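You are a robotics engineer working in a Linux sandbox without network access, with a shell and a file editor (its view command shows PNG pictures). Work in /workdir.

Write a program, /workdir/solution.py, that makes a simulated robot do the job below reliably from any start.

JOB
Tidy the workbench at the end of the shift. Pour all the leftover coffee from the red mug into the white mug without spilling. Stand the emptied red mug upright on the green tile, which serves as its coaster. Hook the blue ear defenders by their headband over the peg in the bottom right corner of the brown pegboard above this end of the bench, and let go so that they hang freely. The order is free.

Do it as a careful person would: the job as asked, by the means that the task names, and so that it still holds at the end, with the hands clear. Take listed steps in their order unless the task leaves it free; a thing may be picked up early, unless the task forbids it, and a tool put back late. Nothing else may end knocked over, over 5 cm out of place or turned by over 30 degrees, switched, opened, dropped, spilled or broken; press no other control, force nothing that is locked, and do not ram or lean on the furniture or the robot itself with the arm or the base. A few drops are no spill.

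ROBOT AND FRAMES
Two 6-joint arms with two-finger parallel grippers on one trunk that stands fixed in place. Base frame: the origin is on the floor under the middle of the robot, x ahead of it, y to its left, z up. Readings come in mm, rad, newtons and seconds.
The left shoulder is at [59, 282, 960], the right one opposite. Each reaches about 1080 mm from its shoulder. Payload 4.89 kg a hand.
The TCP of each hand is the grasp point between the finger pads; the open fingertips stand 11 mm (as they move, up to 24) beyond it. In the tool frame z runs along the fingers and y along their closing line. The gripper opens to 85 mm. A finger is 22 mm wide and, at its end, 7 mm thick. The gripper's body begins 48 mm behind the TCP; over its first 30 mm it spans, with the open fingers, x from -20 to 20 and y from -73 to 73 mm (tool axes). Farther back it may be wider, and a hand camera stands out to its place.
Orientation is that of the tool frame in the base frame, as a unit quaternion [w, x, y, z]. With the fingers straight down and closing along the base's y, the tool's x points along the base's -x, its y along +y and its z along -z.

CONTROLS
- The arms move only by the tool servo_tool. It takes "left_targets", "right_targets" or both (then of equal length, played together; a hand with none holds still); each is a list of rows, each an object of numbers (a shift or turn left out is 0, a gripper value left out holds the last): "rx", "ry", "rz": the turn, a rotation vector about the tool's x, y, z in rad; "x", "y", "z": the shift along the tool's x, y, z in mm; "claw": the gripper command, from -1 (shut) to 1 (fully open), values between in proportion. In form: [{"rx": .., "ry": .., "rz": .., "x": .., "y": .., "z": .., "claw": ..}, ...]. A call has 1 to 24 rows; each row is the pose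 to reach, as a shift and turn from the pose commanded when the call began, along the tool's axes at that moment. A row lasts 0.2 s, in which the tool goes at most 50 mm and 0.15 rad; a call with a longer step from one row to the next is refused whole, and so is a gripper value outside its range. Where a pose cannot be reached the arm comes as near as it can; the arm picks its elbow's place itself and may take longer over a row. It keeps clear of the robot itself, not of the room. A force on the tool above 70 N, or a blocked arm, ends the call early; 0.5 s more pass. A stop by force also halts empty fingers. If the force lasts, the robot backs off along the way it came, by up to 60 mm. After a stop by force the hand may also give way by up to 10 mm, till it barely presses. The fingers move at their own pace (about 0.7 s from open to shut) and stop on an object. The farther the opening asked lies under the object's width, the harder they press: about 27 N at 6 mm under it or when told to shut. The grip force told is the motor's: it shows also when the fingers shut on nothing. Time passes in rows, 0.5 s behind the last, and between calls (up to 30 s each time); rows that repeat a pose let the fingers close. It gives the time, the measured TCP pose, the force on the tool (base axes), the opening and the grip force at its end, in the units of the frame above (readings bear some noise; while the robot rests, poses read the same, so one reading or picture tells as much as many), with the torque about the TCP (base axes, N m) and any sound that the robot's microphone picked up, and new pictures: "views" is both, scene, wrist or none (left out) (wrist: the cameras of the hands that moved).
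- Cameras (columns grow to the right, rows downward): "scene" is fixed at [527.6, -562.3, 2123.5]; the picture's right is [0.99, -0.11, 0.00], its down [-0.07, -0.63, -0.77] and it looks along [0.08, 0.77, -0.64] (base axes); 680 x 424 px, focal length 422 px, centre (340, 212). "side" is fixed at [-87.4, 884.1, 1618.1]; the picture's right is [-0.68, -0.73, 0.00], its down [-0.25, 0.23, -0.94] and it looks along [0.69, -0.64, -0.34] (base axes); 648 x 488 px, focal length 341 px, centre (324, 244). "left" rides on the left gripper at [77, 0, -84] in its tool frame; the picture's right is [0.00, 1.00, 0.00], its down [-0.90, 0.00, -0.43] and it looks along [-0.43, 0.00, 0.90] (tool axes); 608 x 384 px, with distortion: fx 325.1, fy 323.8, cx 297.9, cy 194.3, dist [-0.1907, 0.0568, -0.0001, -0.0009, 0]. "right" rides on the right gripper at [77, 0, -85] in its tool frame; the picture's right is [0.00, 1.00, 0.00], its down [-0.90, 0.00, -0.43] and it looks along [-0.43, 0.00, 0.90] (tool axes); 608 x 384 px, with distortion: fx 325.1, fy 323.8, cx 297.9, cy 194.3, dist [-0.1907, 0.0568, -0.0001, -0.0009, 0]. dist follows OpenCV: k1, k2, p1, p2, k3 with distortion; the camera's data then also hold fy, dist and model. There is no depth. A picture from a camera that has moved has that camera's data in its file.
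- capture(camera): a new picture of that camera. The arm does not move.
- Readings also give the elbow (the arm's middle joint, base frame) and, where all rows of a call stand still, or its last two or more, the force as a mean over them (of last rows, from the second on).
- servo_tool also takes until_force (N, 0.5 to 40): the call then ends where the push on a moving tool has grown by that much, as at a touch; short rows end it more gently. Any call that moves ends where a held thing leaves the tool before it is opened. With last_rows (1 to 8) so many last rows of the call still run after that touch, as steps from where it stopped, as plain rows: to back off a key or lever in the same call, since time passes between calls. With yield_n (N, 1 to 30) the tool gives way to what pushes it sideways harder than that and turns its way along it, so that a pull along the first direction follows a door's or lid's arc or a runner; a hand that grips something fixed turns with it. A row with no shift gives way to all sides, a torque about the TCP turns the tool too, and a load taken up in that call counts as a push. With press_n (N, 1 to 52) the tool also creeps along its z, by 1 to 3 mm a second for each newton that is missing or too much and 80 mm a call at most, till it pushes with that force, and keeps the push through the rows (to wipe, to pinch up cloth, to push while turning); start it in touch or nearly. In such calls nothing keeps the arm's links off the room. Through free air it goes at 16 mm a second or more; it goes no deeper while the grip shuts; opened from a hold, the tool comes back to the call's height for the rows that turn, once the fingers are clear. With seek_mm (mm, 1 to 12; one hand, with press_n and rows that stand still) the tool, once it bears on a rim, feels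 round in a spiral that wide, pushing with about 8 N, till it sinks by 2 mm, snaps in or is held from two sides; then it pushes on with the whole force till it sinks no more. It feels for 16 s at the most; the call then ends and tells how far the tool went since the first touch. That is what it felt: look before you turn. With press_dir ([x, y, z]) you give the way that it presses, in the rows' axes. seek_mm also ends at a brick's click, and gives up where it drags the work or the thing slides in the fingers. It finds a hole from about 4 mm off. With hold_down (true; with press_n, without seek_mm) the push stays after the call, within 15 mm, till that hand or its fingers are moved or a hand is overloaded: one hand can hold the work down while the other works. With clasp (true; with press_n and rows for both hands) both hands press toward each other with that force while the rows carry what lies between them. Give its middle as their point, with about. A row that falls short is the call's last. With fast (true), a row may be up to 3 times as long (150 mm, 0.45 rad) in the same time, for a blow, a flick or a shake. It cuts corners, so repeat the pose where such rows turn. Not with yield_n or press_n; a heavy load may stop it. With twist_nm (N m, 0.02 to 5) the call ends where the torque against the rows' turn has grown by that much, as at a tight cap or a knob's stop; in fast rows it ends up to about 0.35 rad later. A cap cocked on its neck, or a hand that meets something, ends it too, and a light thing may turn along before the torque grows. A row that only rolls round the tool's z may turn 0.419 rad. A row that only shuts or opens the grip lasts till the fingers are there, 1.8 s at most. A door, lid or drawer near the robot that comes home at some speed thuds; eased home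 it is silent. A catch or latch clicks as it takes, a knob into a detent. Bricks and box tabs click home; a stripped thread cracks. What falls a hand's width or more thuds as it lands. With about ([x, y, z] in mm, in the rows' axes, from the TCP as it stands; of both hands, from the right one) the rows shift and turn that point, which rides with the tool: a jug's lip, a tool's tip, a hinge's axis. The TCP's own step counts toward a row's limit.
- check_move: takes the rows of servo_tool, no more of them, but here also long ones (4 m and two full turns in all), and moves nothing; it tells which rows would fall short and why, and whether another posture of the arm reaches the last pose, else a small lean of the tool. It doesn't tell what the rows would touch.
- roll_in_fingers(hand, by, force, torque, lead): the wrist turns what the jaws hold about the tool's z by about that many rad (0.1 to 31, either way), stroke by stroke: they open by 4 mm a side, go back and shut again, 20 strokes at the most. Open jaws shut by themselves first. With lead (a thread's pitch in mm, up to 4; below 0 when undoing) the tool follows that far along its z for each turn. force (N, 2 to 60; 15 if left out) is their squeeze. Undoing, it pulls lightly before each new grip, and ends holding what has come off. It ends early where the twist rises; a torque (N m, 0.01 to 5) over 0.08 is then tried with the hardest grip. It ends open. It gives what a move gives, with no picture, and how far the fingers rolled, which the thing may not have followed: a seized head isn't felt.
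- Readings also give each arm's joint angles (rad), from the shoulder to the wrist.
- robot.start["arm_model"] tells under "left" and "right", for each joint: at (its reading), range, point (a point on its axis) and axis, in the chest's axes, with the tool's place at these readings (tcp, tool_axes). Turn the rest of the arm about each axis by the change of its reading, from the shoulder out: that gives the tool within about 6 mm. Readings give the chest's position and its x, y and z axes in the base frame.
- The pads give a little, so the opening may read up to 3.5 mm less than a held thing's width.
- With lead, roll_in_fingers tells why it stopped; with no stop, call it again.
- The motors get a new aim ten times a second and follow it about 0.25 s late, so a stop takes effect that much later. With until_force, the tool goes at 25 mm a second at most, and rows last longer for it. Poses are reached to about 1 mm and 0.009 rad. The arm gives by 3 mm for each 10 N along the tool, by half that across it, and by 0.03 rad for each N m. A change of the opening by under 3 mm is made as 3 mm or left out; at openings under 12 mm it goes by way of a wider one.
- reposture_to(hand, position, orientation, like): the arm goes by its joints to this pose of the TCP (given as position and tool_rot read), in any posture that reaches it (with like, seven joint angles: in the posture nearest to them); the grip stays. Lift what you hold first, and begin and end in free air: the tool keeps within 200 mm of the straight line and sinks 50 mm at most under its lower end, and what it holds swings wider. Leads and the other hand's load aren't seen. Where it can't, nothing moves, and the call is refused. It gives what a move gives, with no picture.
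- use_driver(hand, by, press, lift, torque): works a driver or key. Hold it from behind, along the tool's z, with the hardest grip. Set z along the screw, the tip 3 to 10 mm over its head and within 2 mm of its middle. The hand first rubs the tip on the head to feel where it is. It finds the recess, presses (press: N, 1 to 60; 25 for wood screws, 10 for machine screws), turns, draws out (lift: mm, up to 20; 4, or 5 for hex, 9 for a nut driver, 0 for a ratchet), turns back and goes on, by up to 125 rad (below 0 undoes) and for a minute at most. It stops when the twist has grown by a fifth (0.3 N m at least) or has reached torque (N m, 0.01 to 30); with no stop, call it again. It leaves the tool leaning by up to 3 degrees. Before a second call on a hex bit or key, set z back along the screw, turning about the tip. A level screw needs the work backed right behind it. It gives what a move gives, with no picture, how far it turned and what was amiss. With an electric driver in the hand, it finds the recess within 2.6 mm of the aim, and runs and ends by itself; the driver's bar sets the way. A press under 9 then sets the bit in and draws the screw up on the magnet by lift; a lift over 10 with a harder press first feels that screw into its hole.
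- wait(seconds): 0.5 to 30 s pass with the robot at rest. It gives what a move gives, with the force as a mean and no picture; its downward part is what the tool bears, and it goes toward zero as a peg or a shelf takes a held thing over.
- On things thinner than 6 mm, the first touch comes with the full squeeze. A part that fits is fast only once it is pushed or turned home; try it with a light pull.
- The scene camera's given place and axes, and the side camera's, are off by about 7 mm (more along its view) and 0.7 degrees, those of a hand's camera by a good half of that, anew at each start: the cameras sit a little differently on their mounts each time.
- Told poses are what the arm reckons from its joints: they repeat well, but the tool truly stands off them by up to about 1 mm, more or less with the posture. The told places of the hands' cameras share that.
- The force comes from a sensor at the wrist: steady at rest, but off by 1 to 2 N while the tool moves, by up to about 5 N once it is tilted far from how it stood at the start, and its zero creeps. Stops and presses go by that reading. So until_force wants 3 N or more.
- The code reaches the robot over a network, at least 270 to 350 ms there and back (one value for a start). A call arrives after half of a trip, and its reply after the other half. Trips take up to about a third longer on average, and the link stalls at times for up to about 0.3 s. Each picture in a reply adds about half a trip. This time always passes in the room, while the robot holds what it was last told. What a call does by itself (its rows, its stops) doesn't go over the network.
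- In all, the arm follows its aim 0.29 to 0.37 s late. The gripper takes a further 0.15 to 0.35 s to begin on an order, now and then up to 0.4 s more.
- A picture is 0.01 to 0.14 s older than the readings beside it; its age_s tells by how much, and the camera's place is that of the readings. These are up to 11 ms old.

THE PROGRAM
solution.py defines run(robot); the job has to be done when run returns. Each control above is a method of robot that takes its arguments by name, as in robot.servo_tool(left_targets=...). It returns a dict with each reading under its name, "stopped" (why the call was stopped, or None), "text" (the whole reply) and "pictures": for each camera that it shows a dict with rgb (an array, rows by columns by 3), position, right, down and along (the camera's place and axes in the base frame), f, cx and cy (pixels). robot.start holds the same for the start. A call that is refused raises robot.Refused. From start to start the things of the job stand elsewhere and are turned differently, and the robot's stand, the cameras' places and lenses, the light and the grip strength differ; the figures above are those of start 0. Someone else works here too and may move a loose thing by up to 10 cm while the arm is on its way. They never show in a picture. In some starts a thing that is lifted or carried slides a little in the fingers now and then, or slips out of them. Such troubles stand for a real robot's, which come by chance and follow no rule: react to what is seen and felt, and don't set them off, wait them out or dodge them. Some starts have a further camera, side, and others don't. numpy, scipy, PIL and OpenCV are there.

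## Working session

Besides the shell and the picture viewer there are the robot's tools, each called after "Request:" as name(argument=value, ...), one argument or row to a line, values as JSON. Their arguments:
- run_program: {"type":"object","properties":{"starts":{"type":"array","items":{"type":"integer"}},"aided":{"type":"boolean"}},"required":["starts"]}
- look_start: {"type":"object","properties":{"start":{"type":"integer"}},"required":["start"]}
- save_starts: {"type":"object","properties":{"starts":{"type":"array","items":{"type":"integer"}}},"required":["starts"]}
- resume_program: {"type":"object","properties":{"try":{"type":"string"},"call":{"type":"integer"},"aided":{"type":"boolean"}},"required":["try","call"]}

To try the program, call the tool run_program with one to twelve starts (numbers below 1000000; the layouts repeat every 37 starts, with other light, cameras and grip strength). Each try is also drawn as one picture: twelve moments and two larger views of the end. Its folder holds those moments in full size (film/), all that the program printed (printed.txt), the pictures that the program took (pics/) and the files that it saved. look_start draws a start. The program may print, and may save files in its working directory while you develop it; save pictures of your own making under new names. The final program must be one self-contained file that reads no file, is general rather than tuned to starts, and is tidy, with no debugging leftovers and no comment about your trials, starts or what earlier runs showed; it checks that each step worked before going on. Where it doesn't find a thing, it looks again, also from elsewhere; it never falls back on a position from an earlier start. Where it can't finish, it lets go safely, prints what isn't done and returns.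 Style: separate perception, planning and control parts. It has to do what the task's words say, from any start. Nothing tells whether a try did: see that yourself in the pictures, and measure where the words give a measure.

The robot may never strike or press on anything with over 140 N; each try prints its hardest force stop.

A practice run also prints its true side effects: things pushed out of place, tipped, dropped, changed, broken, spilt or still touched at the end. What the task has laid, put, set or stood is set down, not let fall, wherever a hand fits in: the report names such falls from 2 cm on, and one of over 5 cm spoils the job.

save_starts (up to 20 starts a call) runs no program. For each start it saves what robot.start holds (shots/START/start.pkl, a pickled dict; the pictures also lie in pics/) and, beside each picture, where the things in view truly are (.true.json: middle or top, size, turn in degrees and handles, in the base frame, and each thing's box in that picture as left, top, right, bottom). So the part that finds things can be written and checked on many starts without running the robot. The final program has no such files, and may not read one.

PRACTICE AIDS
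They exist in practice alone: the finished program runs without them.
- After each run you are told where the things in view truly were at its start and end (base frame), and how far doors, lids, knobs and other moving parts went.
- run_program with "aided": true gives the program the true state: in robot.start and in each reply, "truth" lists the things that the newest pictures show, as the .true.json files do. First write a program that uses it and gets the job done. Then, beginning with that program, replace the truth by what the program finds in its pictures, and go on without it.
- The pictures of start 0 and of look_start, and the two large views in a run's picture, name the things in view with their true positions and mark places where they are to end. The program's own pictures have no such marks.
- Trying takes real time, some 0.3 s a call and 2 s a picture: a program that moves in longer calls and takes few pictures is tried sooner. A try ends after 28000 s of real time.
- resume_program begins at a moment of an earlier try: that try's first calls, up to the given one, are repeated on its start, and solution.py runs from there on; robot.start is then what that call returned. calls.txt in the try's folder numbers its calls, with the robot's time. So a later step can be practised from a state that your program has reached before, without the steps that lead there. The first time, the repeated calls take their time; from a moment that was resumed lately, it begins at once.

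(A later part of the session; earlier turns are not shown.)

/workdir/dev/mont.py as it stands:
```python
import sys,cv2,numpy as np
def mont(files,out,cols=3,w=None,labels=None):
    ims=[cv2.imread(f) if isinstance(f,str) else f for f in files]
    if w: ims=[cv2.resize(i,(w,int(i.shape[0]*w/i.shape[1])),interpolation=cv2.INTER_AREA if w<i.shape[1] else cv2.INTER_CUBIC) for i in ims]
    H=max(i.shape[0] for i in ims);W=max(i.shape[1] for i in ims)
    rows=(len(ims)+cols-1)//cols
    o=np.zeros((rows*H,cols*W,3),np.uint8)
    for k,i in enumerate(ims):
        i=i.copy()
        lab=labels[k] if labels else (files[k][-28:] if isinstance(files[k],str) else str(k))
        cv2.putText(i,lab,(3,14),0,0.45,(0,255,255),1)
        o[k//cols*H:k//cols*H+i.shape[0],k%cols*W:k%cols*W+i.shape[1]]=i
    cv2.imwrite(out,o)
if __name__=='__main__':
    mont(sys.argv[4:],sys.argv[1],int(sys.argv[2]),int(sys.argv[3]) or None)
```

```bash
cd /workdir; ls; ls runs; wc -l dev/parts/*; cat dev/build.sh; cat dev/debug.py; cat dev/sol.py; cat dev/replay.py
```

```text
__pycache__
dev
pics
runs
shots
solution.py
start0
003_start0
004_start0
005_start0
006_start0
007_start0
008_start0
008_start1
009_start0
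010_start0
010_start1
010_start17
010_start5
  104 dev/parts/0_head.py
   91 dev/parts/1_shapes.py
  428 dev/parts/2_see.py
  387 dev/parts/3_plan.py
   92 dev/parts/4_control.py
  379 dev/parts/5_job.py
 1481 total
#!/bin/bash
cd /workdir/dev
cat parts/[0-9]_*.py > ../solution.py
[ "$1" = debug ] && cat debug.py >> ../solution.py
python3 -m pyflakes ../solution.py 2>/dev/null; python3 -m py_compile ../solution.py; wc -l ../solution.py


# ---------------------------------------------------------------- development logging
import pickle, time, traceback
np.set_printoptions(precision=1, suppress=True, linewidth=200)
_LOG, _STATE = [], {"truth": None, "t": 0, "n": 0}


def _say(*a):
    print(f"[{_STATE['t']:.0f}s #{_STATE['n']}]", *a, flush=True)


def _p(T):
    return "None" if T is None else f"{spot(T)} yaw {heading(T[:3, 0]):.0f}"


def _true(name):
    th = _STATE["truth"] or []
    key = {RED: "mug", WHITE: "mug", TILE: "subway tile", DEFENDERS: "ear defenders"}[name]
    return [t for t in th if t["name"] == key]


def _err(name, T):
    if T is None or not _true(name):
        return ""
    c = placed(T, {RED: [18.5, 0, 47.5], WHITE: [18.5, 0, 47.5], TILE: [0, 0, 4], DEFENDERS: [0, 46.6, 7.7]}[name])[0]
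    t = min(_true(name), key=lambda t: norm(t["centre"] - c))
    o = f"ERR {c - t['centre']} yaw {wrapped((heading(T[:3, 0]) - t['yaw']) * (1 + (name == TILE))) / (1 + (name == TILE)):.0f} tilt {t['tilt']}"
    if name == DEFENDERS:
        o += f" handle@{placed(inv(T), t['handles'][0])[0]}"
    return o


def _pack(v):
    if isinstance(v, View):
        return dict(view=True, picture=v.picture, pose=v.pose, hidden=np.packbits(np.isnan(v.maps["white"])))
    if isinstance(v, Load):
        return ("load", v.name, v.grasp)
    if isinstance(v, list):
        return [_pack(x) for x in v]
    return v


def _wrap(name, show):
    f = globals()[name]

    def g(*a):
        t = time.process_time(); r = f(*a)
        _LOG.append(dict(f=name, args=[_pack(x) for x in a], result=r, truth=_STATE["truth"], n=_STATE["n"]))
        _say(name, show(r, *a), f"{time.process_time() - t:.1f}s")
        return r
    globals()[name] = g


_wrap("find", lambda r, v, n, *a: f"{n} {_p(r)} " + ("" if r is None else f"{match(v, EDGES[n], r):.2f} ") + _err(n, r))
_wrap("find_held", lambda r, v, tool, l: "None" if r is None else f"{l.name} {match(v, EDGES[l.name], r):.2f} d {spot(inv(tool) @ r) - spot(inv(l.grasp))} rot {np.degrees(rotvec(inv(tool) @ r @ l.grasp))} " + _err(l.name, r))
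_wrap("find_hanging", lambda r, v, peg: "None" if r is None else f"{match(v, EDGES[DEFENDERS], r):.2f} apex {placed(inv(peg) @ r, BAND_APEX * Y)[0]} cups {spot(inv(peg) @ r)} " + _err(DEFENDERS, r))
_wrap("find_board", lambda r, v: _p(r))
_wrap("fit_board", lambda r, v, b: _p(r)) if 0 else None
_wrap("find_peg", lambda r, v, b: _p(r) + " board " + _p(b))
_wrap("camera_correction", lambda r, *a: "None" if r is None else f"{spot(r)} {np.degrees(rotvec(r))}")
_wrap("coffee_shows", lambda r, *a: r)


class _Robot:
    def __init__(self, robot):
        self._r, self.start, self.Refused = robot, robot.start, robot.Refused

    def __getattr__(self, name):
        def call(**k):
            r = getattr(self._r, name)(**k)
            _STATE["n"] += 1
            _STATE["t"] = r.get("time_s", _STATE["t"])
            if name == "capture":
                _STATE["truth"] = r.get("truth")
            side = "left" if "left_targets" in k else "right"
            if name == "servo_tool" and (r["stopped"] or "until_force" in k or "claw" in k[side + "_targets"][0]):
                _say("  ", {x: y for x, y in k.items() if "targets" not in x}, r[side + "_position"], "F", r[side + "_contact_force"], "w", r[side + "_gripper_width"], str(r["stopped"])[:110])
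            return r
        return call


_go = Job.go


def _go2(self, choose, *a):
    t = time.process_time()

    def c(*b):
        plan = choose(*b)
        ch = plan.choice
        if isinstance(ch, np.ndarray):
            ch = f"at {spot(ch)} z {ch[:3, 2].round(2).tolist()}"
        _say("go", self.hand.side, choose.__name__, spot(plan.poses[0]), ch, f"plan {time.process_time() - t:.1f}s")
        return plan
    return _go(self, c, *a)


Job.go = _go2
_run = run


def run(robot):
    try:
        _run(_Robot(robot))
    except Exception:
        print(traceback.format_exc())
    _say("end")
    pickle.dump(_LOG, open("log.pkl", "wb"))
import sys,json,pickle,time,glob,os
PARTS=sorted(glob.glob('/workdir/dev/parts/[0-9]_*.py'))
for f in PARTS: exec(compile(open(f).read(),f,'exec'))
from mont import mont
np.set_printoptions(precision=1,suppress=True,linewidth=200)
def load(path):
    p=json.load(open(path+'.json'));p={k:(np.array(v) if isinstance(v,list) else v) for k,v in p.items()}
    p['rgb']=cv2.imread(path+'.png')[:,:,::-1].copy();return p
def truth(things):
    o={};mugs=[t for t in things if t['name']=='mug'];peg=room=None
    for n,m in zip((RED,WHITE),mugs):
        c=np.array(m['centre'])-18.5*outward(m['yaw']);o[n]=resting(n,[c[0],c[1],m['foot_top_z'][0]],m['yaw'])
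    for t in things:
        if t['name']=='subway tile':o[TILE]=resting(TILE,[*t['centre'][:2],860],t['yaw'])
        if t['name']=='ear defenders':
            c=np.array(t['centre'])-46*outward(t['yaw']+90);o[DEFENDERS]=resting(DEFENDERS,[c[0],c[1],860],t['yaw'])
        if 'hook' in t['name']:
            peg=shift(t['top'])@turn(Z,t['yaw']+90)@shift([32,0,0]);room=peg@shift([0,-80,-1602])
    return o,peg,room
def start_truth(i): return truth(json.load(open(f'/workdir/shots/{i%37}/pics/000_scene.true.json'))['things'])
def tool_of(p): return frame(p['right'],p['along'],p['position'])@inv(CAMERA_MOUNT)
def mkview(p,fix=np.eye(4),opening=85,hide=True):
    v=View(p,fix)
    if hide:v.hide(tool_of(p),finger_solids(opening))
    return v
def draw(view,items,s=1,colour=None):
    im=view.picture['rgb'][:,:,::-1].copy()
    if colour: im=cv2.cvtColor((np.nan_to_num(view.maps[colour],nan=.5)*255).astype(np.uint8),cv2.COLOR_GRAY2BGR)
    else: im[np.isnan(view.maps['white'])]//=2;im[np.isnan(view.maps['white']),0]+=60
    im=cv2.resize(im,None,fx=s,fy=s,interpolation=cv2.INTER_CUBIC)
    for looks,pose in [(e,pose) for E,pose in items for e in E]:
        if pose is None:continue
        P,N=view.outline(looks,pose);a=view.project(P);b=view.project(P+2*N)
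        for u,v in zip(a,b):
            cv2.line(im,tuple(((u+.5)*s).astype(int)),tuple(((v+.5)*s).astype(int)),(0,255,255),1);cv2.circle(im,tuple(((u+.5)*s).astype(int)),1,(0,255,0),-1)
    return im
def err(a,b,mod=360):
    if a is None:return 'none'
    d=spot(a)-spot(b);y=(heading(a[:3,0])-heading(b[:3,0])+mod/2)%mod-mod/2
    return f'({d[0]:.1f},{d[1]:.1f},{y:.1f})'

_f=np.load('/workdir/dev/fix0.npy');FIX0=shift(_f[:3])@spin(_f[3:])
def unpack(x):
    if isinstance(x,dict) and x.get('view'):
        v=View(x['picture'],inv(camera_pose(x['picture']))@x['pose']);h=np.unpackbits(x['hidden']).reshape(x['picture']['rgb'].shape[:2])>0
        for m in v.maps.values():m[h]=np.nan
        return v
    if isinstance(x,tuple) and x and isinstance(x[0],str) and x[0]=='load':return Load(x[1],x[2])
    if isinstance(x,list):return [unpack(y) for y in x]
    return x
def log(run,f=None):
    d=glob.glob(f'/workdir/runs/{run:03d}_*')[0] if isinstance(run,int) else run
    return [e for e in pickle.load(open(d+'/log.pkl','rb')) if f is None or e['f']==f]
def args(e): return [unpack(x) for x in e['args']]
def terr(name,T,th):
    key={RED:"mug",WHITE:"mug",TILE:"subway tile",DEFENDERS:"ear defenders"}[name];tt=[t for t in th or [] if t['name']==key]
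    if T is None or not tt:return ''
    c=placed(T,{RED:[18.5,0,47.5],WHITE:[18.5,0,47.5],TILE:[0,0,4],DEFENDERS:[0,46.6,7.7]}[name])[0];t=min(tt,key=lambda t:norm(t['centre']-c))
    o=f"ERR {c-t['centre']} yaw {wrapped((heading(T[:3,0])-t['yaw'])*(1+(name==TILE)))/(1+(name==TILE)):.0f} dtilt {np.degrees(np.arccos(min(1,T[2,2])))-t['tilt']:.0f}"
    if name==DEFENDERS:o+=f" h@{placed(inv(T),t['handles'][0])[0]}"
    return o
from sol import *
fs=sys.argv[1].split(',')
for run in sys.argv[2:]:
  for d in sorted(glob.glob(f'/workdir/runs/{int(run):03d}_*')):
    if not os.path.exists(d+'/log.pkl'):continue
    print(d);last={}
    for e in log(d):
        f=e['f']
        if f not in fs:continue
        a=args(e)
        if f=='find_held':
            l=a[2]
            if l.name in last and last[l.name][1] is not None and np.allclose(last[l.name][1],l.grasp):a[2]=last[l.name][0]
        r=globals()[f](*a)
        if f=='find':print(e['n'],a[1],None if r is None else f'{spot(r)} {match(a[0],EDGES[a[1]],r):.2f}',terr(a[1],r,e['truth']),'' if (r is None)==(e['result'] is None) else 'CHANGED')
        elif f=='find_held':
            v,tool,l=a
            last[l.name]=(l if r is None else Load(l.name,inv(r)@tool),None if e['result'] is None else inv(e['result'])@tool)
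            print(e['n'],l.name,None if r is None else f"{match(v,EDGES[l.name],r,.5):.2f} d {spot(inv(tool)@r)-spot(inv(l.grasp))} rot {np.degrees(rotvec(inv(tool)@r@l.grasp))}",terr(l.name,r,e['truth']))
        elif f=='coffee_shows':print(e['n'],r)
        else:print(e['n'],f,None if r is None else (spot(r),heading(r[:3,0]).round(1)))
```

```bash
cd /workdir; cat dev/parts/0_head.py dev/parts/1_shapes.py
```

```text
"""Tidy the workbench: hang up the ear defenders, pour the coffee, stand the red mug on its tile.

The parts, in order: geometry, shapes of the robot and the things, perception, planning, control
and the job itself. Lengths are in mm and angles in degrees, except joint angles and rotation
vectors (rad). A pose is a 4 x 4 matrix, in the base frame unless said otherwise.
"""
from collections import namedtuple
from itertools import combinations, product

import cv2
import numpy as np
from numpy.linalg import inv, norm
from scipy.spatial.transform import Rotation, Slerp


class Setback(Exception):
    """A step did not work out; it may be tried again."""


# ======================================================================================
# Geometry
# ======================================================================================

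X, Y, Z = np.eye(3)


def unit(vectors):
    return vectors / (norm(vectors, axis=-1, keepdims=True) + 1e-12)


def dot(a, b):
    return (a * b).sum(-1)


def outward(degrees):
    """Level unit vectors with these headings."""
    angle = np.radians(degrees)
    return np.stack([np.cos(angle), np.sin(angle), np.zeros_like(angle)], -1)


def heading(vectors):
    return np.degrees(np.arctan2(vectors[..., 1], vectors[..., 0]))


def wrapped(degrees):
    return (degrees + 180) % 360 - 180


def shift(offsets):
    offsets = np.asarray(offsets, float)
    poses = np.tile(np.eye(4), offsets.shape[:-1] + (1, 1))
    poses[..., :3, 3] = offsets
    return poses


def spin(rotvecs):
    poses = shift(np.zeros_like(rotvecs))
    matrices = Rotation.from_rotvec(rotvecs.reshape(-1, 3)).as_matrix()
    poses[..., :3, :3] = matrices.reshape(rotvecs.shape[:-1] + (3, 3))
    return poses


def turn(axis, degrees):
    return spin(np.radians(degrees)[..., None] * axis)


def frame(x_axis, z_axis, origin=(0, 0, 0)):
    """The pose with this z axis whose x axis lies nearest to the given one."""
    z_axis = unit(np.asarray(z_axis, float))
    y_axis = unit(np.cross(z_axis, x_axis))
    poses = shift(np.zeros_like(y_axis) + origin)
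    poses[..., :3, 0], poses[..., :3, 1], poses[..., :3, 2] = np.cross(y_axis, z_axis), y_axis, z_axis
    return poses


def placed(poses, points):
    """Points given in the frames of the poses, in the frame that the poses are given in."""
    return np.atleast_2d(points) @ poses[..., :3, :3].swapaxes(-1, -2) + poses[..., None, :3, 3]


def spot(poses):
    return poses[..., :3, 3]


def rotvec(poses):
    return Rotation.from_matrix(poses[..., :3, :3]).as_rotvec()


def apart(a, b):
    """Distance and angle between poses."""
    return norm(spot(a) - spot(b), axis=-1), np.degrees(norm(rotvec(inv(a) @ b), axis=-1))


def between(a, b, shares):
    """Poses on the straight way from a to b."""
    poses = a @ spin(shares[:, None] * rotvec(inv(a) @ b))
    poses[:, :3, 3] = spot(a) + shares[:, None] * (spot(b) - spot(a))
    return poses


def corners(low, high):
    return np.array(list(product(*zip(low, high))), float)


# ======================================================================================
# Shapes of the robot, the workplace and the things
# ======================================================================================

RED, WHITE, TILE, DEFENDERS = "red mug", "white mug", "green tile", "ear defenders"

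# A mug's frame: origin in the middle of its foot, x toward the handle, z up.
MUG_RADIUS, MUG_HEIGHT = 39.0, 95.0
# The tile's frame: origin in the middle of its underside, x along its length.
TILE_SIZE = np.array([150.0, 75.0, 8.0])
# The ear defenders' frame: origin between the cups, x from cup to cup, y toward the headband.
CUP_AXES = np.array([49.0, 41.0])       # half length and half width of a cup
CUP_MIDDLE = 35.5                       # from the origin to the middle of a cup
CUP_THICKNESS = 51.0
BAND_APEX, BAND_RADIUS = 137.0, 51.0    # of the headband's inner face
BAND_DROOP = 9.5                        # slope toward the headband where they lie flat
# The peg's frame: origin on the board at the height of the prongs, x into the wall, z up.
PLATE_SIZE = np.array([35.0, 28.0])     # the peg's back plate
PRONG_DROP = 5.0                        # from the plate's middle down to the top of the prongs
PRONG_REACH, PRONG_TIP = 51.0, 20.0     # how far the prongs stand out and their tips stand up

# The room's frame: origin on the floor under the pegboard's bottom right corner, x into the wall.
BENCH_TOP = 860.0
BENCH_AREA = np.array([[-700.0, -265.0], [0.0, 430.0]])     # the end of the bench that is tidied
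FURNITURE = np.array([                                      # low and high corners
    [[0, -3000, 0], [300, 3000, 3000]],                     # wall and pegboard
    [[-694, -255, 0], [0, 3000, BENCH_TOP]],                # bench
    [[-49, -105, 0], [0, 3000, 1100]],                      # cable trunking
    [[-79, 210, 0], [0, 290, 1065]],                        # socket
    [[-99, 172, 1395], [0, 3000, 1432]],                    # ledge on the pegboard
    [[-74, 215, 1432], [0, 3000, 3000]],                    # tools on the pegboard
    [[-424, -3000, 0], [0, -370, 1205]],                    # rack
    [[-424, -3000, 0], [0, -620, 3000]],                    # what stands on and hangs over it
    [[-380, 440, 0], [-130, 660, 1010]],                    # the next work place
    [[-640, 720, 0], [0, 3000, 1700]],                      # machines
], float)
PEG_SPACE = np.array([[[-60, 40, 1580], [0, 120, 1640]]], float)
BENCH_CLUTTER = np.array([[[-694, -255, 0], [0, 3000, BENCH_TOP + MUG_HEIGHT - 10]]], float)
TRUNK = np.array([[[-200, -560, 0], [145, 560, 810]], [[-150, -90, 0], [70, 90, 1900]]], float)

# The hand camera's frame in the tool frame: x to the picture's right, y down, z along the view.
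CAMERA_MOUNT = frame(Y, [-0.43, 0, 0.9028], [76.7, 0, -84.7])
FULL_OPENING = 85.0


def balls(radius, centres):
    centres = np.reshape(centres, (-1, 3))
    return np.c_[centres, np.full(len(centres), radius)]


def placed_balls(poses, shape):
    centres = placed(poses, shape[:, :3])
    return np.concatenate([centres, np.zeros_like(centres[..., :1]) + shape[:, 3:]], -1)


def hand_balls(opening):
    """Balls (x, y, z, radius) that cover the gripper and its camera, in the tool frame."""
    half = opening / 2
    finger = np.vstack([balls(11, [[0, half + 4, 8], [0, half + 6, -10]]),
                        balls(17, [0, half + 14, -28]), balls(22, [0, half / 2 + 31, -52])])
    return np.vstack([finger, finger * [1, -1, 1, 1], balls(43, [[0, 0, -92], [0, 0, -135]]),
                      balls(32, [85, 0, -96]), balls(24, [[55, 0, -112], [-48, 0, -96]])])


MUG_BALLS = np.vstack([
    balls(39, [40 * Z, 56 * Z]),
    balls(11, 30 * outward(np.arange(0, 360, 30)) + 85 * Z),
    balls(11, 28 * outward(np.arange(0, 360, 45)) + 11 * Z),
    balls(10, [[50, 0, 77], [63, 0, 71], [69, 0, 57], [67, 0, 42], [59, 0, 29], [48, 0, 21]])])
BAND_ARC = outward(np.linspace(-10, 190, 9)) * (BAND_RADIUS + 3) + (BAND_APEX - BAND_RADIUS) * Y
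DEFENDER_BALLS = np.vstack([
    balls(41, [[x, y, 0] for x in (-22, 22) for y in (-10, 10)]),
    balls(20, [[x, y, z] for x in (-42, 42) for y, z in ((-27, 0), (27, 0), (0, -20), (0, 20))]),
    balls(18, BAND_ARC)])
SOLIDS = {RED: MUG_BALLS, WHITE: MUG_BALLS, DEFENDERS: DEFENDER_BALLS}

# A thing in the hand; grasp is the tool's pose in the thing's frame.
Load = namedtuple("Load", "name grasp")


def resting(name, place, yaw):
    """The pose of a thing that stands or lies on this place."""
    pose = shift(place) @ turn(Z, yaw)
    return pose @ shift(CUP_AXES[1] * Z) @ turn(X, -BAND_DROOP) if name == DEFENDERS else pose


def hanging(peg):
    """The pose of the ear defenders that hang on the peg, their cups lying against the board."""
    return peg @ shift([-CUP_AXES[1], 0, -BAND_APEX]) @ turn(Y, 6) @ frame(-Y, -X)
```

```bash
cd /workdir; cat dev/parts/2_see.py
```

```text
# ======================================================================================
# Perception
# ======================================================================================

# Everything is found by its edges. outline(eye) gives, in the thing's own frame, points on an
# outline as seen from eye and outward normals that stand square to the lines of sight. colour
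# names a map of the picture that is about 1 higher just inside the outline than just outside.
# slack is how far (mm) the outline may lie off the real edge.
Edge = namedtuple("Edge", "colour outline slack", defaults=[2.0])

# The ways in which a fit may move a thing, as rows of (shift, rotation) in its own frame.
SLIDE_X, SLIDE_Y, SLIDE_Z, TURN_X, TURN_Y, TURN_Z = np.diag([1, 1, 1, 0.02, 0.02, 0.02])
SURE = 0.62             # how well an outline must show for a thing to count as seen


def colour_maps(rgb):
    logs = np.log(cv2.GaussianBlur(rgb.astype(np.float32), (0, 0), 0.7) + 10)
    red, green, blue = logs.transpose(2, 0, 1)

    def ramp(values, low, high):
        return np.clip((values - low) / (high - low), 0, 1)

    brown = ramp(red - blue, 0.25, 0.55)
    return {"white": logs.min(-1) / 0.8 - np.minimum(red - green, 0.55) / 0.35,
            "dark": -logs.max(-1) / 0.45, "brown": brown, "grey": 1 - brown,
            "red": ramp(red - green, 0.42, 0.65), "blue": ramp(blue - red, 0.0, 0.3),
            "green": ramp(green - np.maximum(red, blue), 0.0, 0.12),
            "shade": -np.exp(logs).mean(-1) / 70}


def camera_pose(picture):
    return frame(picture["right"], picture["along"], picture["position"])


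class View:
    """A picture of a hand camera, as colour maps that can be read at places in the room."""

    def __init__(self, picture, correction):
        self.picture = picture
        self.pose = camera_pose(picture) @ correction
        self.eye = spot(self.pose)
        self.maps = colour_maps(picture["rgb"])

    def project(self, points):
        picture = self.picture
        local = ((points - self.eye) @ self.pose[:3, :3]).astype(np.float32)
        depth = np.maximum(local[..., 2], 1e-2)
        u, v = np.clip(local[..., 0] / depth, -3, 3), np.clip(local[..., 1] / depth, -3, 3)
        k1, k2, p1, p2 = picture["dist"][:4]
        r2 = u * u + v * v
        gain = 1 + r2 * (k1 + k2 * r2) + 2 * (p1 * v + p2 * u)
        pixels = np.stack([(u * gain + p2 * r2) * picture["f"] + picture["cx"],
                           (v * gain + p1 * r2) * picture["fy"] + picture["cy"]], -1)
        return np.where(local[..., 2:] > 1, pixels, -99).astype(np.float32)

    def read(self, colour, points):
        """The map's values at these points; NaN where they are hidden or out of the picture."""
        pixels = self.project(points).reshape(-1, points.shape[-2], 2)
        values = cv2.remap(self.maps[colour], pixels, None, cv2.INTER_LINEAR, borderValue=np.nan)
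        return values.reshape(points.shape[:-1])

    def hide(self, pose, solids):
        """Blank out what lies behind convex solids, each given by points in the frame of the pose."""
        hidden = np.zeros(self.picture["rgb"].shape[:2], np.uint8)
        for points in solids:
            cv2.fillConvexPoly(hidden, cv2.convexHull(self.project(placed(pose, points)).astype(np.int32)), 1)
        for values in self.maps.values():
            values[hidden > 0] = np.nan

    def outline(self, edge, pose):
        points, normals = edge.outline(placed(inv(pose), self.eye)[0])
        return placed(pose, points), normals @ pose[:3, :3].T

    def pixel_size(self, points):
        return norm(points - self.eye, axis=-1, keepdims=True) / self.picture["f"]

    def contrast(self, colour, points, across):
        return self.read(colour, points - across) - self.read(colour, points + across)


# ---- outlines

def crease(points, tangents, outwards, eye):
    """An outline along an edge that stays put on the thing."""
    normals = unit(np.cross(tangents, points - eye))
    return points, normals * np.sign(dot(normals, outwards))[:, None]


def polyline(vertices, facing, step, eye):
    """An outline along straight edges that run anticlockwise round the facing direction."""
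    points, tangents = [], []
    for a, b in zip(np.array(vertices[:-1], float), np.array(vertices[1:], float)):
        count = max(1, round(norm(b - a) / step))
        points += [a + (b - a) * (index + 0.5) / count for index in range(count)]
        tangents += [b - a] * count
    return crease(np.array(points), np.array(tangents), np.cross(tangents, facing), eye)


def skyline(solid, count, eye):
    """The outline of a convex solid, given by points on it."""
    middle = solid.mean(0)
    local = (solid - eye) @ frame(X + 0.1 * Y, middle - eye)[:3, :3]
    flat = local[:, :2] / np.maximum(local[:, 2:], 1)
    hull = cv2.convexHull(flat.astype(np.float32), returnPoints=False)[:, 0]
    hull = np.r_[hull, hull[0]]
    way = np.r_[0, np.cumsum(norm(np.diff(flat[hull], axis=0), axis=1))]
    stations = (np.arange(count)[:, None] + [0.2, 0.5, 0.8]) / count * way[-1]
    before, points, after = np.stack([np.interp(stations.T, way, values) for values in solid[hull].T], -1)
    return crease(points, after - before, points - middle, eye)


def joined(*outlines):
    return tuple(np.vstack(parts) for parts in zip(*outlines))


def finger_solids(opening):
    """Boxes round the pads and their links, in the tool frame."""
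    reach = shift([0, opening / 2, 0.26 * (FULL_OPENING - opening)])
    solids = [placed(reach, corners([-12, -0.8, -30], [12, 13, 12])),
              placed(reach, corners([-15, -1, -65], [15, 28, -29]))]
    return solids + [solid * [1, -1, 1] for solid in solids]


RING = outward(np.arange(0, 360, 7.5))
RECTANGLE = np.array([[1, 1], [-1, 1], [-1, -1], [1, -1], [1, 1]]) / 2
MUG_SOLID = np.vstack([radius * RING + height * Z for radius, height in ((37, 1), (39.5, MUG_HEIGHT - 1))])
MUG_AND_HANDLE = [MUG_SOLID * [1.05, 1.05, 1.02], corners([35, -9, 8], [80, 9, 90])]
SEAM = 28.5             # from the ear defenders' middle to where a cushion meets its blue shell
SHELL_RING = np.roll(RING * [*CUP_AXES, 0], 1, axis=1)
SHELL_SOLID = np.vstack([depth * X + size * SHELL_RING for depth, size in (
    (SEAM, 1), (33, 1), (44, 0.92), (52.5, 0.78), (58, 0.55), (61, 0.3), (62, 0.05))])


def lining_outline(eye):
    """Where the red mug's white lining ends at the rim."""
    return crease(38.4 * RING + (MUG_HEIGHT - 0.4) * Z, np.cross(Z, RING), RING, eye)


def mug_outline(eye):
    return skyline(MUG_SOLID, 56, eye)


def handle_outline(eye):
    arc = np.array([[47, 0, 81], [52, 0, 81], [57, 0, 79], [61, 0, 76], [65, 0, 71], [68, 0, 64]], float)
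    normals = unit(np.cross(np.gradient(arc, axis=0), arc - eye))
    return joined((arc + 7 * normals, normals), (arc - 7 * normals, -normals))


def tile_outline(eye):
    return skyline(corners(-TILE_SIZE * [0.5, 0.5, -0.2], TILE_SIZE * [0.5, 0.5, 1]), 56, eye)


def shells_outline(eye):
    """Both blue shells: the rounded skyline, and the seam where it faces the eye."""
    outlines = []
    for side in (1, -1):
        points, normals = skyline(SHELL_SOLID * [side, 1, 1], 44, eye)
        rounded = abs(points[:, 0]) > SEAM + 1
        seam = side * SEAM * X + SHELL_RING
        facing = dot(unit(SHELL_RING), unit(eye - seam)) > 0.15
        outlines += [(points[rounded], normals[rounded]),
                     crease(seam[facing], np.cross(X, SHELL_RING / [1, *CUP_AXES ** 2])[facing], -side * X, eye)]
    return joined(*outlines)


def band_outline(eye):
    """The headband's outer skyline."""
    radial = outward(np.linspace(10, 170, 25))
    middle = radial * (BAND_RADIUS + 3) + (BAND_APEX - BAND_RADIUS) * Y
    edge = middle + np.where(dot(radial, eye - middle) < 0, 15.5, -15.5)[:, None] * np.sign(eye[2]) * Z
    return crease(edge, np.cross(Z, radial), radial, eye)


def plate_outline(eye):
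    return polyline(np.c_[np.full(5, -1), RECTANGLE * (PLATE_SIZE + 2) + [0, PRONG_DROP]], X, 3, eye)


def board_outline(eye):
    """The pegboard's edges, from its bottom right corner."""
    return polyline([450 * Z, 0 * Z, 550 * Y], X, 15, eye)


def pads_outline(eye):
    """The tips of the fully open fingers."""
    half = FULL_OPENING / 2
    tip = np.array([[9.5, half + 6, 9.5], [9.5, half + 0.7, 9.5], [5, half, 10.5], [-7, half, 10.3],
                    [-10.4, half, 4], [-10.5, half, -18]])
    sight = np.array([10, half, 0]) - eye
    return joined(*(polyline(points, -mirror[1] * sight * mirror, 1.5, eye)
                    for mirror in np.array([[1, 1, 1], [1, -1, 1]])
                    for points in (tip[:2] * mirror, tip[2:4] * mirror, tip[4:] * mirror)))


EDGES = {RED: [Edge("white", lining_outline, 1.0)], WHITE: [Edge("white", mug_outline)],
         TILE: [Edge("green", tile_outline)],
         DEFENDERS: [Edge("blue", shells_outline), Edge("dark", band_outline)]}
PLATE, BOARD, PADS = [Edge("grey", plate_outline)], [Edge("brown", board_outline)], [Edge("shade", pads_outline)]


# ---- matching outlines

def support(contrasts, share=0.6):
    """How well an outline shows, from 0 to 1; less if under that share of it is in view."""
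    seen = np.isfinite(contrasts).sum(-1)
    return np.nansum(np.clip(contrasts, 0, 1), -1) / np.maximum(seen, share * contrasts.shape[-1])


def contrasts_along(view, edges, pose):
    contrasts = []
    for edge in edges:
        points, normals = view.outline(edge, pose)
        across = normals * np.maximum(edge.slack, 2.2 * view.pixel_size(points))
        contrasts.append(view.contrast(edge.colour, points, across))
    return np.concatenate(contrasts)


def match(view, edges, pose, share=0.6):
    return support(contrasts_along(view, edges, pose), share)


def share_in_view(view, name, pose):
    return np.isfinite(contrasts_along(view, EDGES[name], pose)).mean()


def scan(view, edges, seeds, offsets, count=4, share=0.6):
    """The best few poses among the seeds, each shifted by whichever offset suits it best."""
    results = []
    for seed in seeds:
        points, normals = view.outline(edges[0], seed)
        scores = support(view.contrast(edges[0].colour, points + offsets[:, None], 4.5 * normals), share)
        results.append((scores.max(), shift(offsets[scores.argmax()]) @ seed))
    return [pose for score, pose in sorted(results, key=lambda result: -result[0])[:count] if score > 0.3]


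def fit(views, edges, pose, freedoms, spans=(7, 4, 2.5, 2)):
    """Move a pose within its freedoms until its outlines lie on the edges in the pictures."""
    freedoms = np.array(freedoms)
    for span in spans:
        rows, misses, weights = [], [], []
        for view, edge in product(views, edges):
            points, normals = view.outline(edge, pose)
            size = view.pixel_size(points)
            steps = np.maximum(span, 2 * size) * np.linspace(-1, 1, 41)
            slopes = view.contrast(edge.colour, points[:, None] + steps[..., None] * normals[:, None],
                                   1.2 * (size * normals)[:, None])
            slopes = np.nan_to_num(slopes) * np.isfinite(slopes).all(1, keepdims=True)
            strength = slopes.max(1)
            peak = np.maximum(slopes - 0.8 * strength[:, None], 0) + 1e-9
            misses.append(dot(peak, steps) / peak.sum(1))
            weights.append(np.clip(strength - 0.15, 0, 0.5) * 2)
            local, turned = placed(inv(pose), points), normals @ pose[:3, :3]
            rows.append(np.c_[turned, np.cross(local, turned)] @ freedoms.T)
        rows, misses, weights = np.vstack(rows), np.concatenate(misses), np.concatenate(weights)
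        move, trust = np.zeros(len(freedoms)), weights
        for _ in range(6):
            move = np.linalg.solve((rows.T * trust) @ rows + 0.1 * np.eye(len(move)), (rows.T * trust) @ misses)
            trust = weights / (1 + ((misses - rows @ move) / (0.25 * span)) ** 2) ** 2
        twist = move @ freedoms
        pose = pose @ shift(twist[:3]) @ spin(twist[3:])
    return pose


def surest(view, edges, poses, share=0.6):
    """The pose whose outlines show best, if they show well enough."""
    scores = [match(view, edges, pose, share) for pose in poses]
    return poses[np.argmax(scores)] if scores and max(scores) > SURE else None


def freedoms_in(pose, *freedoms):
    """Freedoms along and about the axes of a frame that has this pose in the thing's frame."""
    shifts, turns = np.hsplit(np.array(freedoms).reshape(-1, 3).dot(pose[:3, :3].T).reshape(-1, 6), 2)
    return np.c_[shifts + np.cross(spot(pose), turns), turns]


def lattice(reach, step, axes=(X, Y)):
    steps = np.arange(-reach, reach + 0.1, step)
    return np.array(list(product(steps, repeat=len(axes)))) @ np.array(axes)


# ---- the camera, the pegboard and the peg

def camera_correction(pictures, mount):
    """The correction to the told camera pose that puts the open fingertips where they show."""
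    brightest = np.max([picture["rgb"] for picture in pictures], axis=0)
    view = View({**pictures[-1], "rgb": brightest}, np.eye(4))
    tool = view.pose @ inv(mount)
    seeds = tool @ shift(np.outer((-12, -6, 0, 6, 12), mount[:3, 2]))
    freedoms = freedoms_in(mount, SLIDE_X, SLIDE_Y, SLIDE_Z, TURN_Z)
    seen = surest(view, PADS, [fit([view], PADS, seed, freedoms, (4, 3, 2, 1, 1))
                               for seed in scan(view, PADS, seeds, lattice(12, 2, view.pose[:3, :2].T))])
    return None if seen is None else inv(view.pose) @ tool @ inv(seen) @ view.pose


def sight_corner(view):
    """The direction from the camera to the pegboard's bottom right corner, if it is in view."""
    ahead = outward(heading(view.pose[:3, 2]))
    right, down = np.meshgrid(np.linspace(-1.3, 1.3, 651), np.linspace(-0.8, 0.9, 426))
    rays = ahead + right[..., None] * np.cross(ahead, Z) - down[..., None] * Z
    brown = view.read("brown", view.eye + 1000 * rays)
    mask = cv2.morphologyEx((brown > 0.5).astype(np.uint8), cv2.MORPH_OPEN, np.ones((5, 5)))
    _, labels, stats, _ = cv2.connectedComponentsWithStats(mask)
    for label in 1 + np.argsort(-stats[1:, cv2.CC_STAT_AREA]):
        rows, columns = np.nonzero(labels == label)
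        if len(rows) < 2500:
            break
        column = int(np.percentile(columns, 99.7))
        row = rows[abs(columns - column) < 6].max()
        beside = brown[max(row - 50, 0):row, column + 6:column + 30]
        below = brown[row + 8:row + 24, column - 20:column]
        if down[rows.min(), 0] < -0.1 and all(wall.size and (wall < 0.5).mean() > 0.7 for wall in (beside, below)):
            return unit(rays[row, column])
    return None


def crossing(eyes, rays):
    """The point nearest to all lines of sight, and by how much the worst of them misses it."""
    across = np.eye(3) - np.einsum("ni,nj->nij", rays, rays)
    point = np.linalg.solve(across.sum(0) + 1e-9 * np.eye(3), np.einsum("nij,nj->i", across, eyes))
    return point, norm(np.einsum("nij,nj->ni", across, point - np.array(eyes)), axis=1).max()


def fit_board(views, board):
    return fit(views, BOARD, board, [SLIDE_X, SLIDE_Y, SLIDE_Z, TURN_Z / 4], (20, 12, 6, 4))


def find_board(views):
    """The pose of the pegboard's bottom right corner, from views taken at different places."""
    sights = [(view, sight_corner(view)) for view in views]
    for (first, ray), (second, other_ray) in combinations([sight for sight in sights if sight[1] is not None], 2):
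        corner, miss = crossing([first.eye, second.eye], np.array([ray, other_ray]))
        if miss > 20 or dot(ray, other_ray) > np.cos(np.radians(10)):
            continue
        fits = [fit_board([first, second], seed)
                for seed in shift(corner) @ turn(Z, heading(ray + other_ray) + np.arange(-75, 76, 5))]
        scores = [match(first, BOARD, pose, 0.4) + match(second, BOARD, pose, 0.4) for pose in fits]
        if max(scores) > 2 * SURE:
            return fits[np.argmax(scores)]
    return None


def find_peg(views, board):
    """The pose of the peg nearest to the pegboard's corner, from views taken at different places."""
    seeds = board @ shift([[0, left, up] for left, up in product(range(30, 200, 60), range(30, 480, 60))])
    sights = [(view, spot(fit([view], PLATE, seed, [SLIDE_Y, SLIDE_Z])))
              for view in views for seed in scan(view, PLATE, seeds, lattice(30, 3, board[:3, 1:3].T), 6)]
    pegs = []
    for (first, place), (second, other_place) in combinations(sights, 2):
        eyes = np.array([first.eye, second.eye])
        point, miss = crossing(eyes, unit(np.array([place, other_place]) - eyes))
        if norm(first.eye - second.eye) > 80 and miss < 5 and abs(placed(inv(board), point)[0, 0]) < 30:
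            peg = fit([first, second], PLATE, shift(point - spot(board)) @ board, [SLIDE_X, SLIDE_Y, SLIDE_Z], (3, 2))
            score = min(match(first, PLATE, peg), match(second, PLATE, peg))
            if score > SURE:
                pegs.append((score - norm(spot(peg) - spot(board)) / 300, peg))
    return max(pegs, key=lambda option: option[0])[1] if pegs else None


# ---- the things

def handle_yaw(view, mug, colour):
    """The heading of the mug's handle, if it shows."""
    handle = [Edge(colour, handle_outline)]
    poses = mug @ turn(Z, np.arange(0, 360, 3))
    scores = [match(view, handle, pose) for pose in poses]
    return heading(poses[np.argmax(scores), :3, 0]) if max(scores) > 0.48 else None


def is_red(view, mug):
    near_side = MUG_RADIUS * outward(heading(view.eye - spot(mug)) + np.array([-25, 0, 25]))
    wall = spot(mug) + np.vstack([near_side + height * Z for height in (25, 45, 65)])
    return support(view.read("red", wall)) > 0.4 or handle_yaw(view, mug, "red") is not None


def find_mug(view, name, places, last_yaw):
    edges = EDGES[name]
    seeds = scan(view, edges, shift(places), lattice(30, 5), 6, 0.5)
    fits = [fit([view], edges, seed, [SLIDE_X, SLIDE_Y]) for seed in seeds]
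    mug = surest(view, edges, [pose for pose in fits if is_red(view, pose) == (name == RED)])
    if mug is None:
        return None
    yaw = handle_yaw(view, mug, "red" if name == RED else "white")
    return resting(name, spot(mug), last_yaw if yaw is None else yaw)


def find(view, name, places, last_yaw=0.0):
    """The pose of a thing that rests within 30 mm of one of these places, if it shows there."""
    if name in (RED, WHITE):
        return find_mug(view, name, places, last_yaw)
    edges = EDGES[name]
    around = places[:, None] + lattice(45, 9) + (60 if name == DEFENDERS else 8) * Z
    places = places[support(view.read(edges[0].colour, around), 1) > 0.12]
    seeds = [resting(name, place, yaw) for place, yaw in product(places, range(0, 180, 10))]
    seeds = scan(view, edges, seeds, lattice(30, 5), 6, 0.5)
    level = turn(X, BAND_DROOP if name == DEFENDERS else 0)
    if name == DEFENDERS:
        seeds += [seed @ level @ turn(Z, 180) @ inv(level) for seed in seeds]
    freedoms = freedoms_in(level, SLIDE_X, SLIDE_Y, TURN_Z)
    return surest(view, edges, [fit([view], edges, seed, freedoms) for seed in seeds], 0.5)


def find_held(view, tool, load):
    """The pose of a thing in the fingers, which may have slid between the pads and swung about them."""
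    edges, expected = EDGES[load.name], tool @ inv(load.grasp)
    swung = tool @ turn(Y, np.arange(-20, 21, 5)) @ inv(load.grasp)
    seeds = [expected] + scan(view, edges, swung, lattice(21, 3, tool[:3, [0, 2]].T), 9, 0.5)
    freedoms = freedoms_in(load.grasp, SLIDE_X, SLIDE_Y, SLIDE_Z, TURN_Y, TURN_X / 8, TURN_Z / 8)
    fits = [fit([view], edges, seed, freedoms, (5, 3, 2, 1.5, 1.2, 1.2)) for seed in seeds]
    scores = [match(view, edges, pose, 0.5) - 0.005 * apart(pose, expected)[1] for pose in fits]
    return surest(view, edges, [fits[np.argmax(scores)]], 0.5)


def find_hanging(view, peg):
    """The pose of the ear defenders if they hang on the peg."""
    edges = EDGES[DEFENDERS]
    seeds = scan(view, edges, [hanging(peg)], lattice(18, 3, peg[:3, :3].T))
    freedoms = [SLIDE_X, SLIDE_Y, SLIDE_Z, TURN_X / 3, TURN_Y / 3, TURN_Z]
    return surest(view, edges, [fit([view], edges, seed, freedoms, (9, 7, 4, 2.5, 2)) for seed in seeds], 0.5)


def coffee_shows(view, mug, lip):
    """Whether a dark stream runs down the tipped mug's lining to the lip with this heading."""
    lining = [placed(mug, 35 * outward(lip + off) + np.outer(MUG_HEIGHT - np.arange(4, 25, 2), Z))
              for off in np.arange(-60, 61, 4)]
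    darkness = np.median(np.nan_to_num(view.read("dark", np.array(lining)), nan=-99), axis=1)
    seen = darkness[darkness > -99]
    return darkness[10:-10].max() > np.percentile(seen, 30) + 1.5 if len(seen) else False
```

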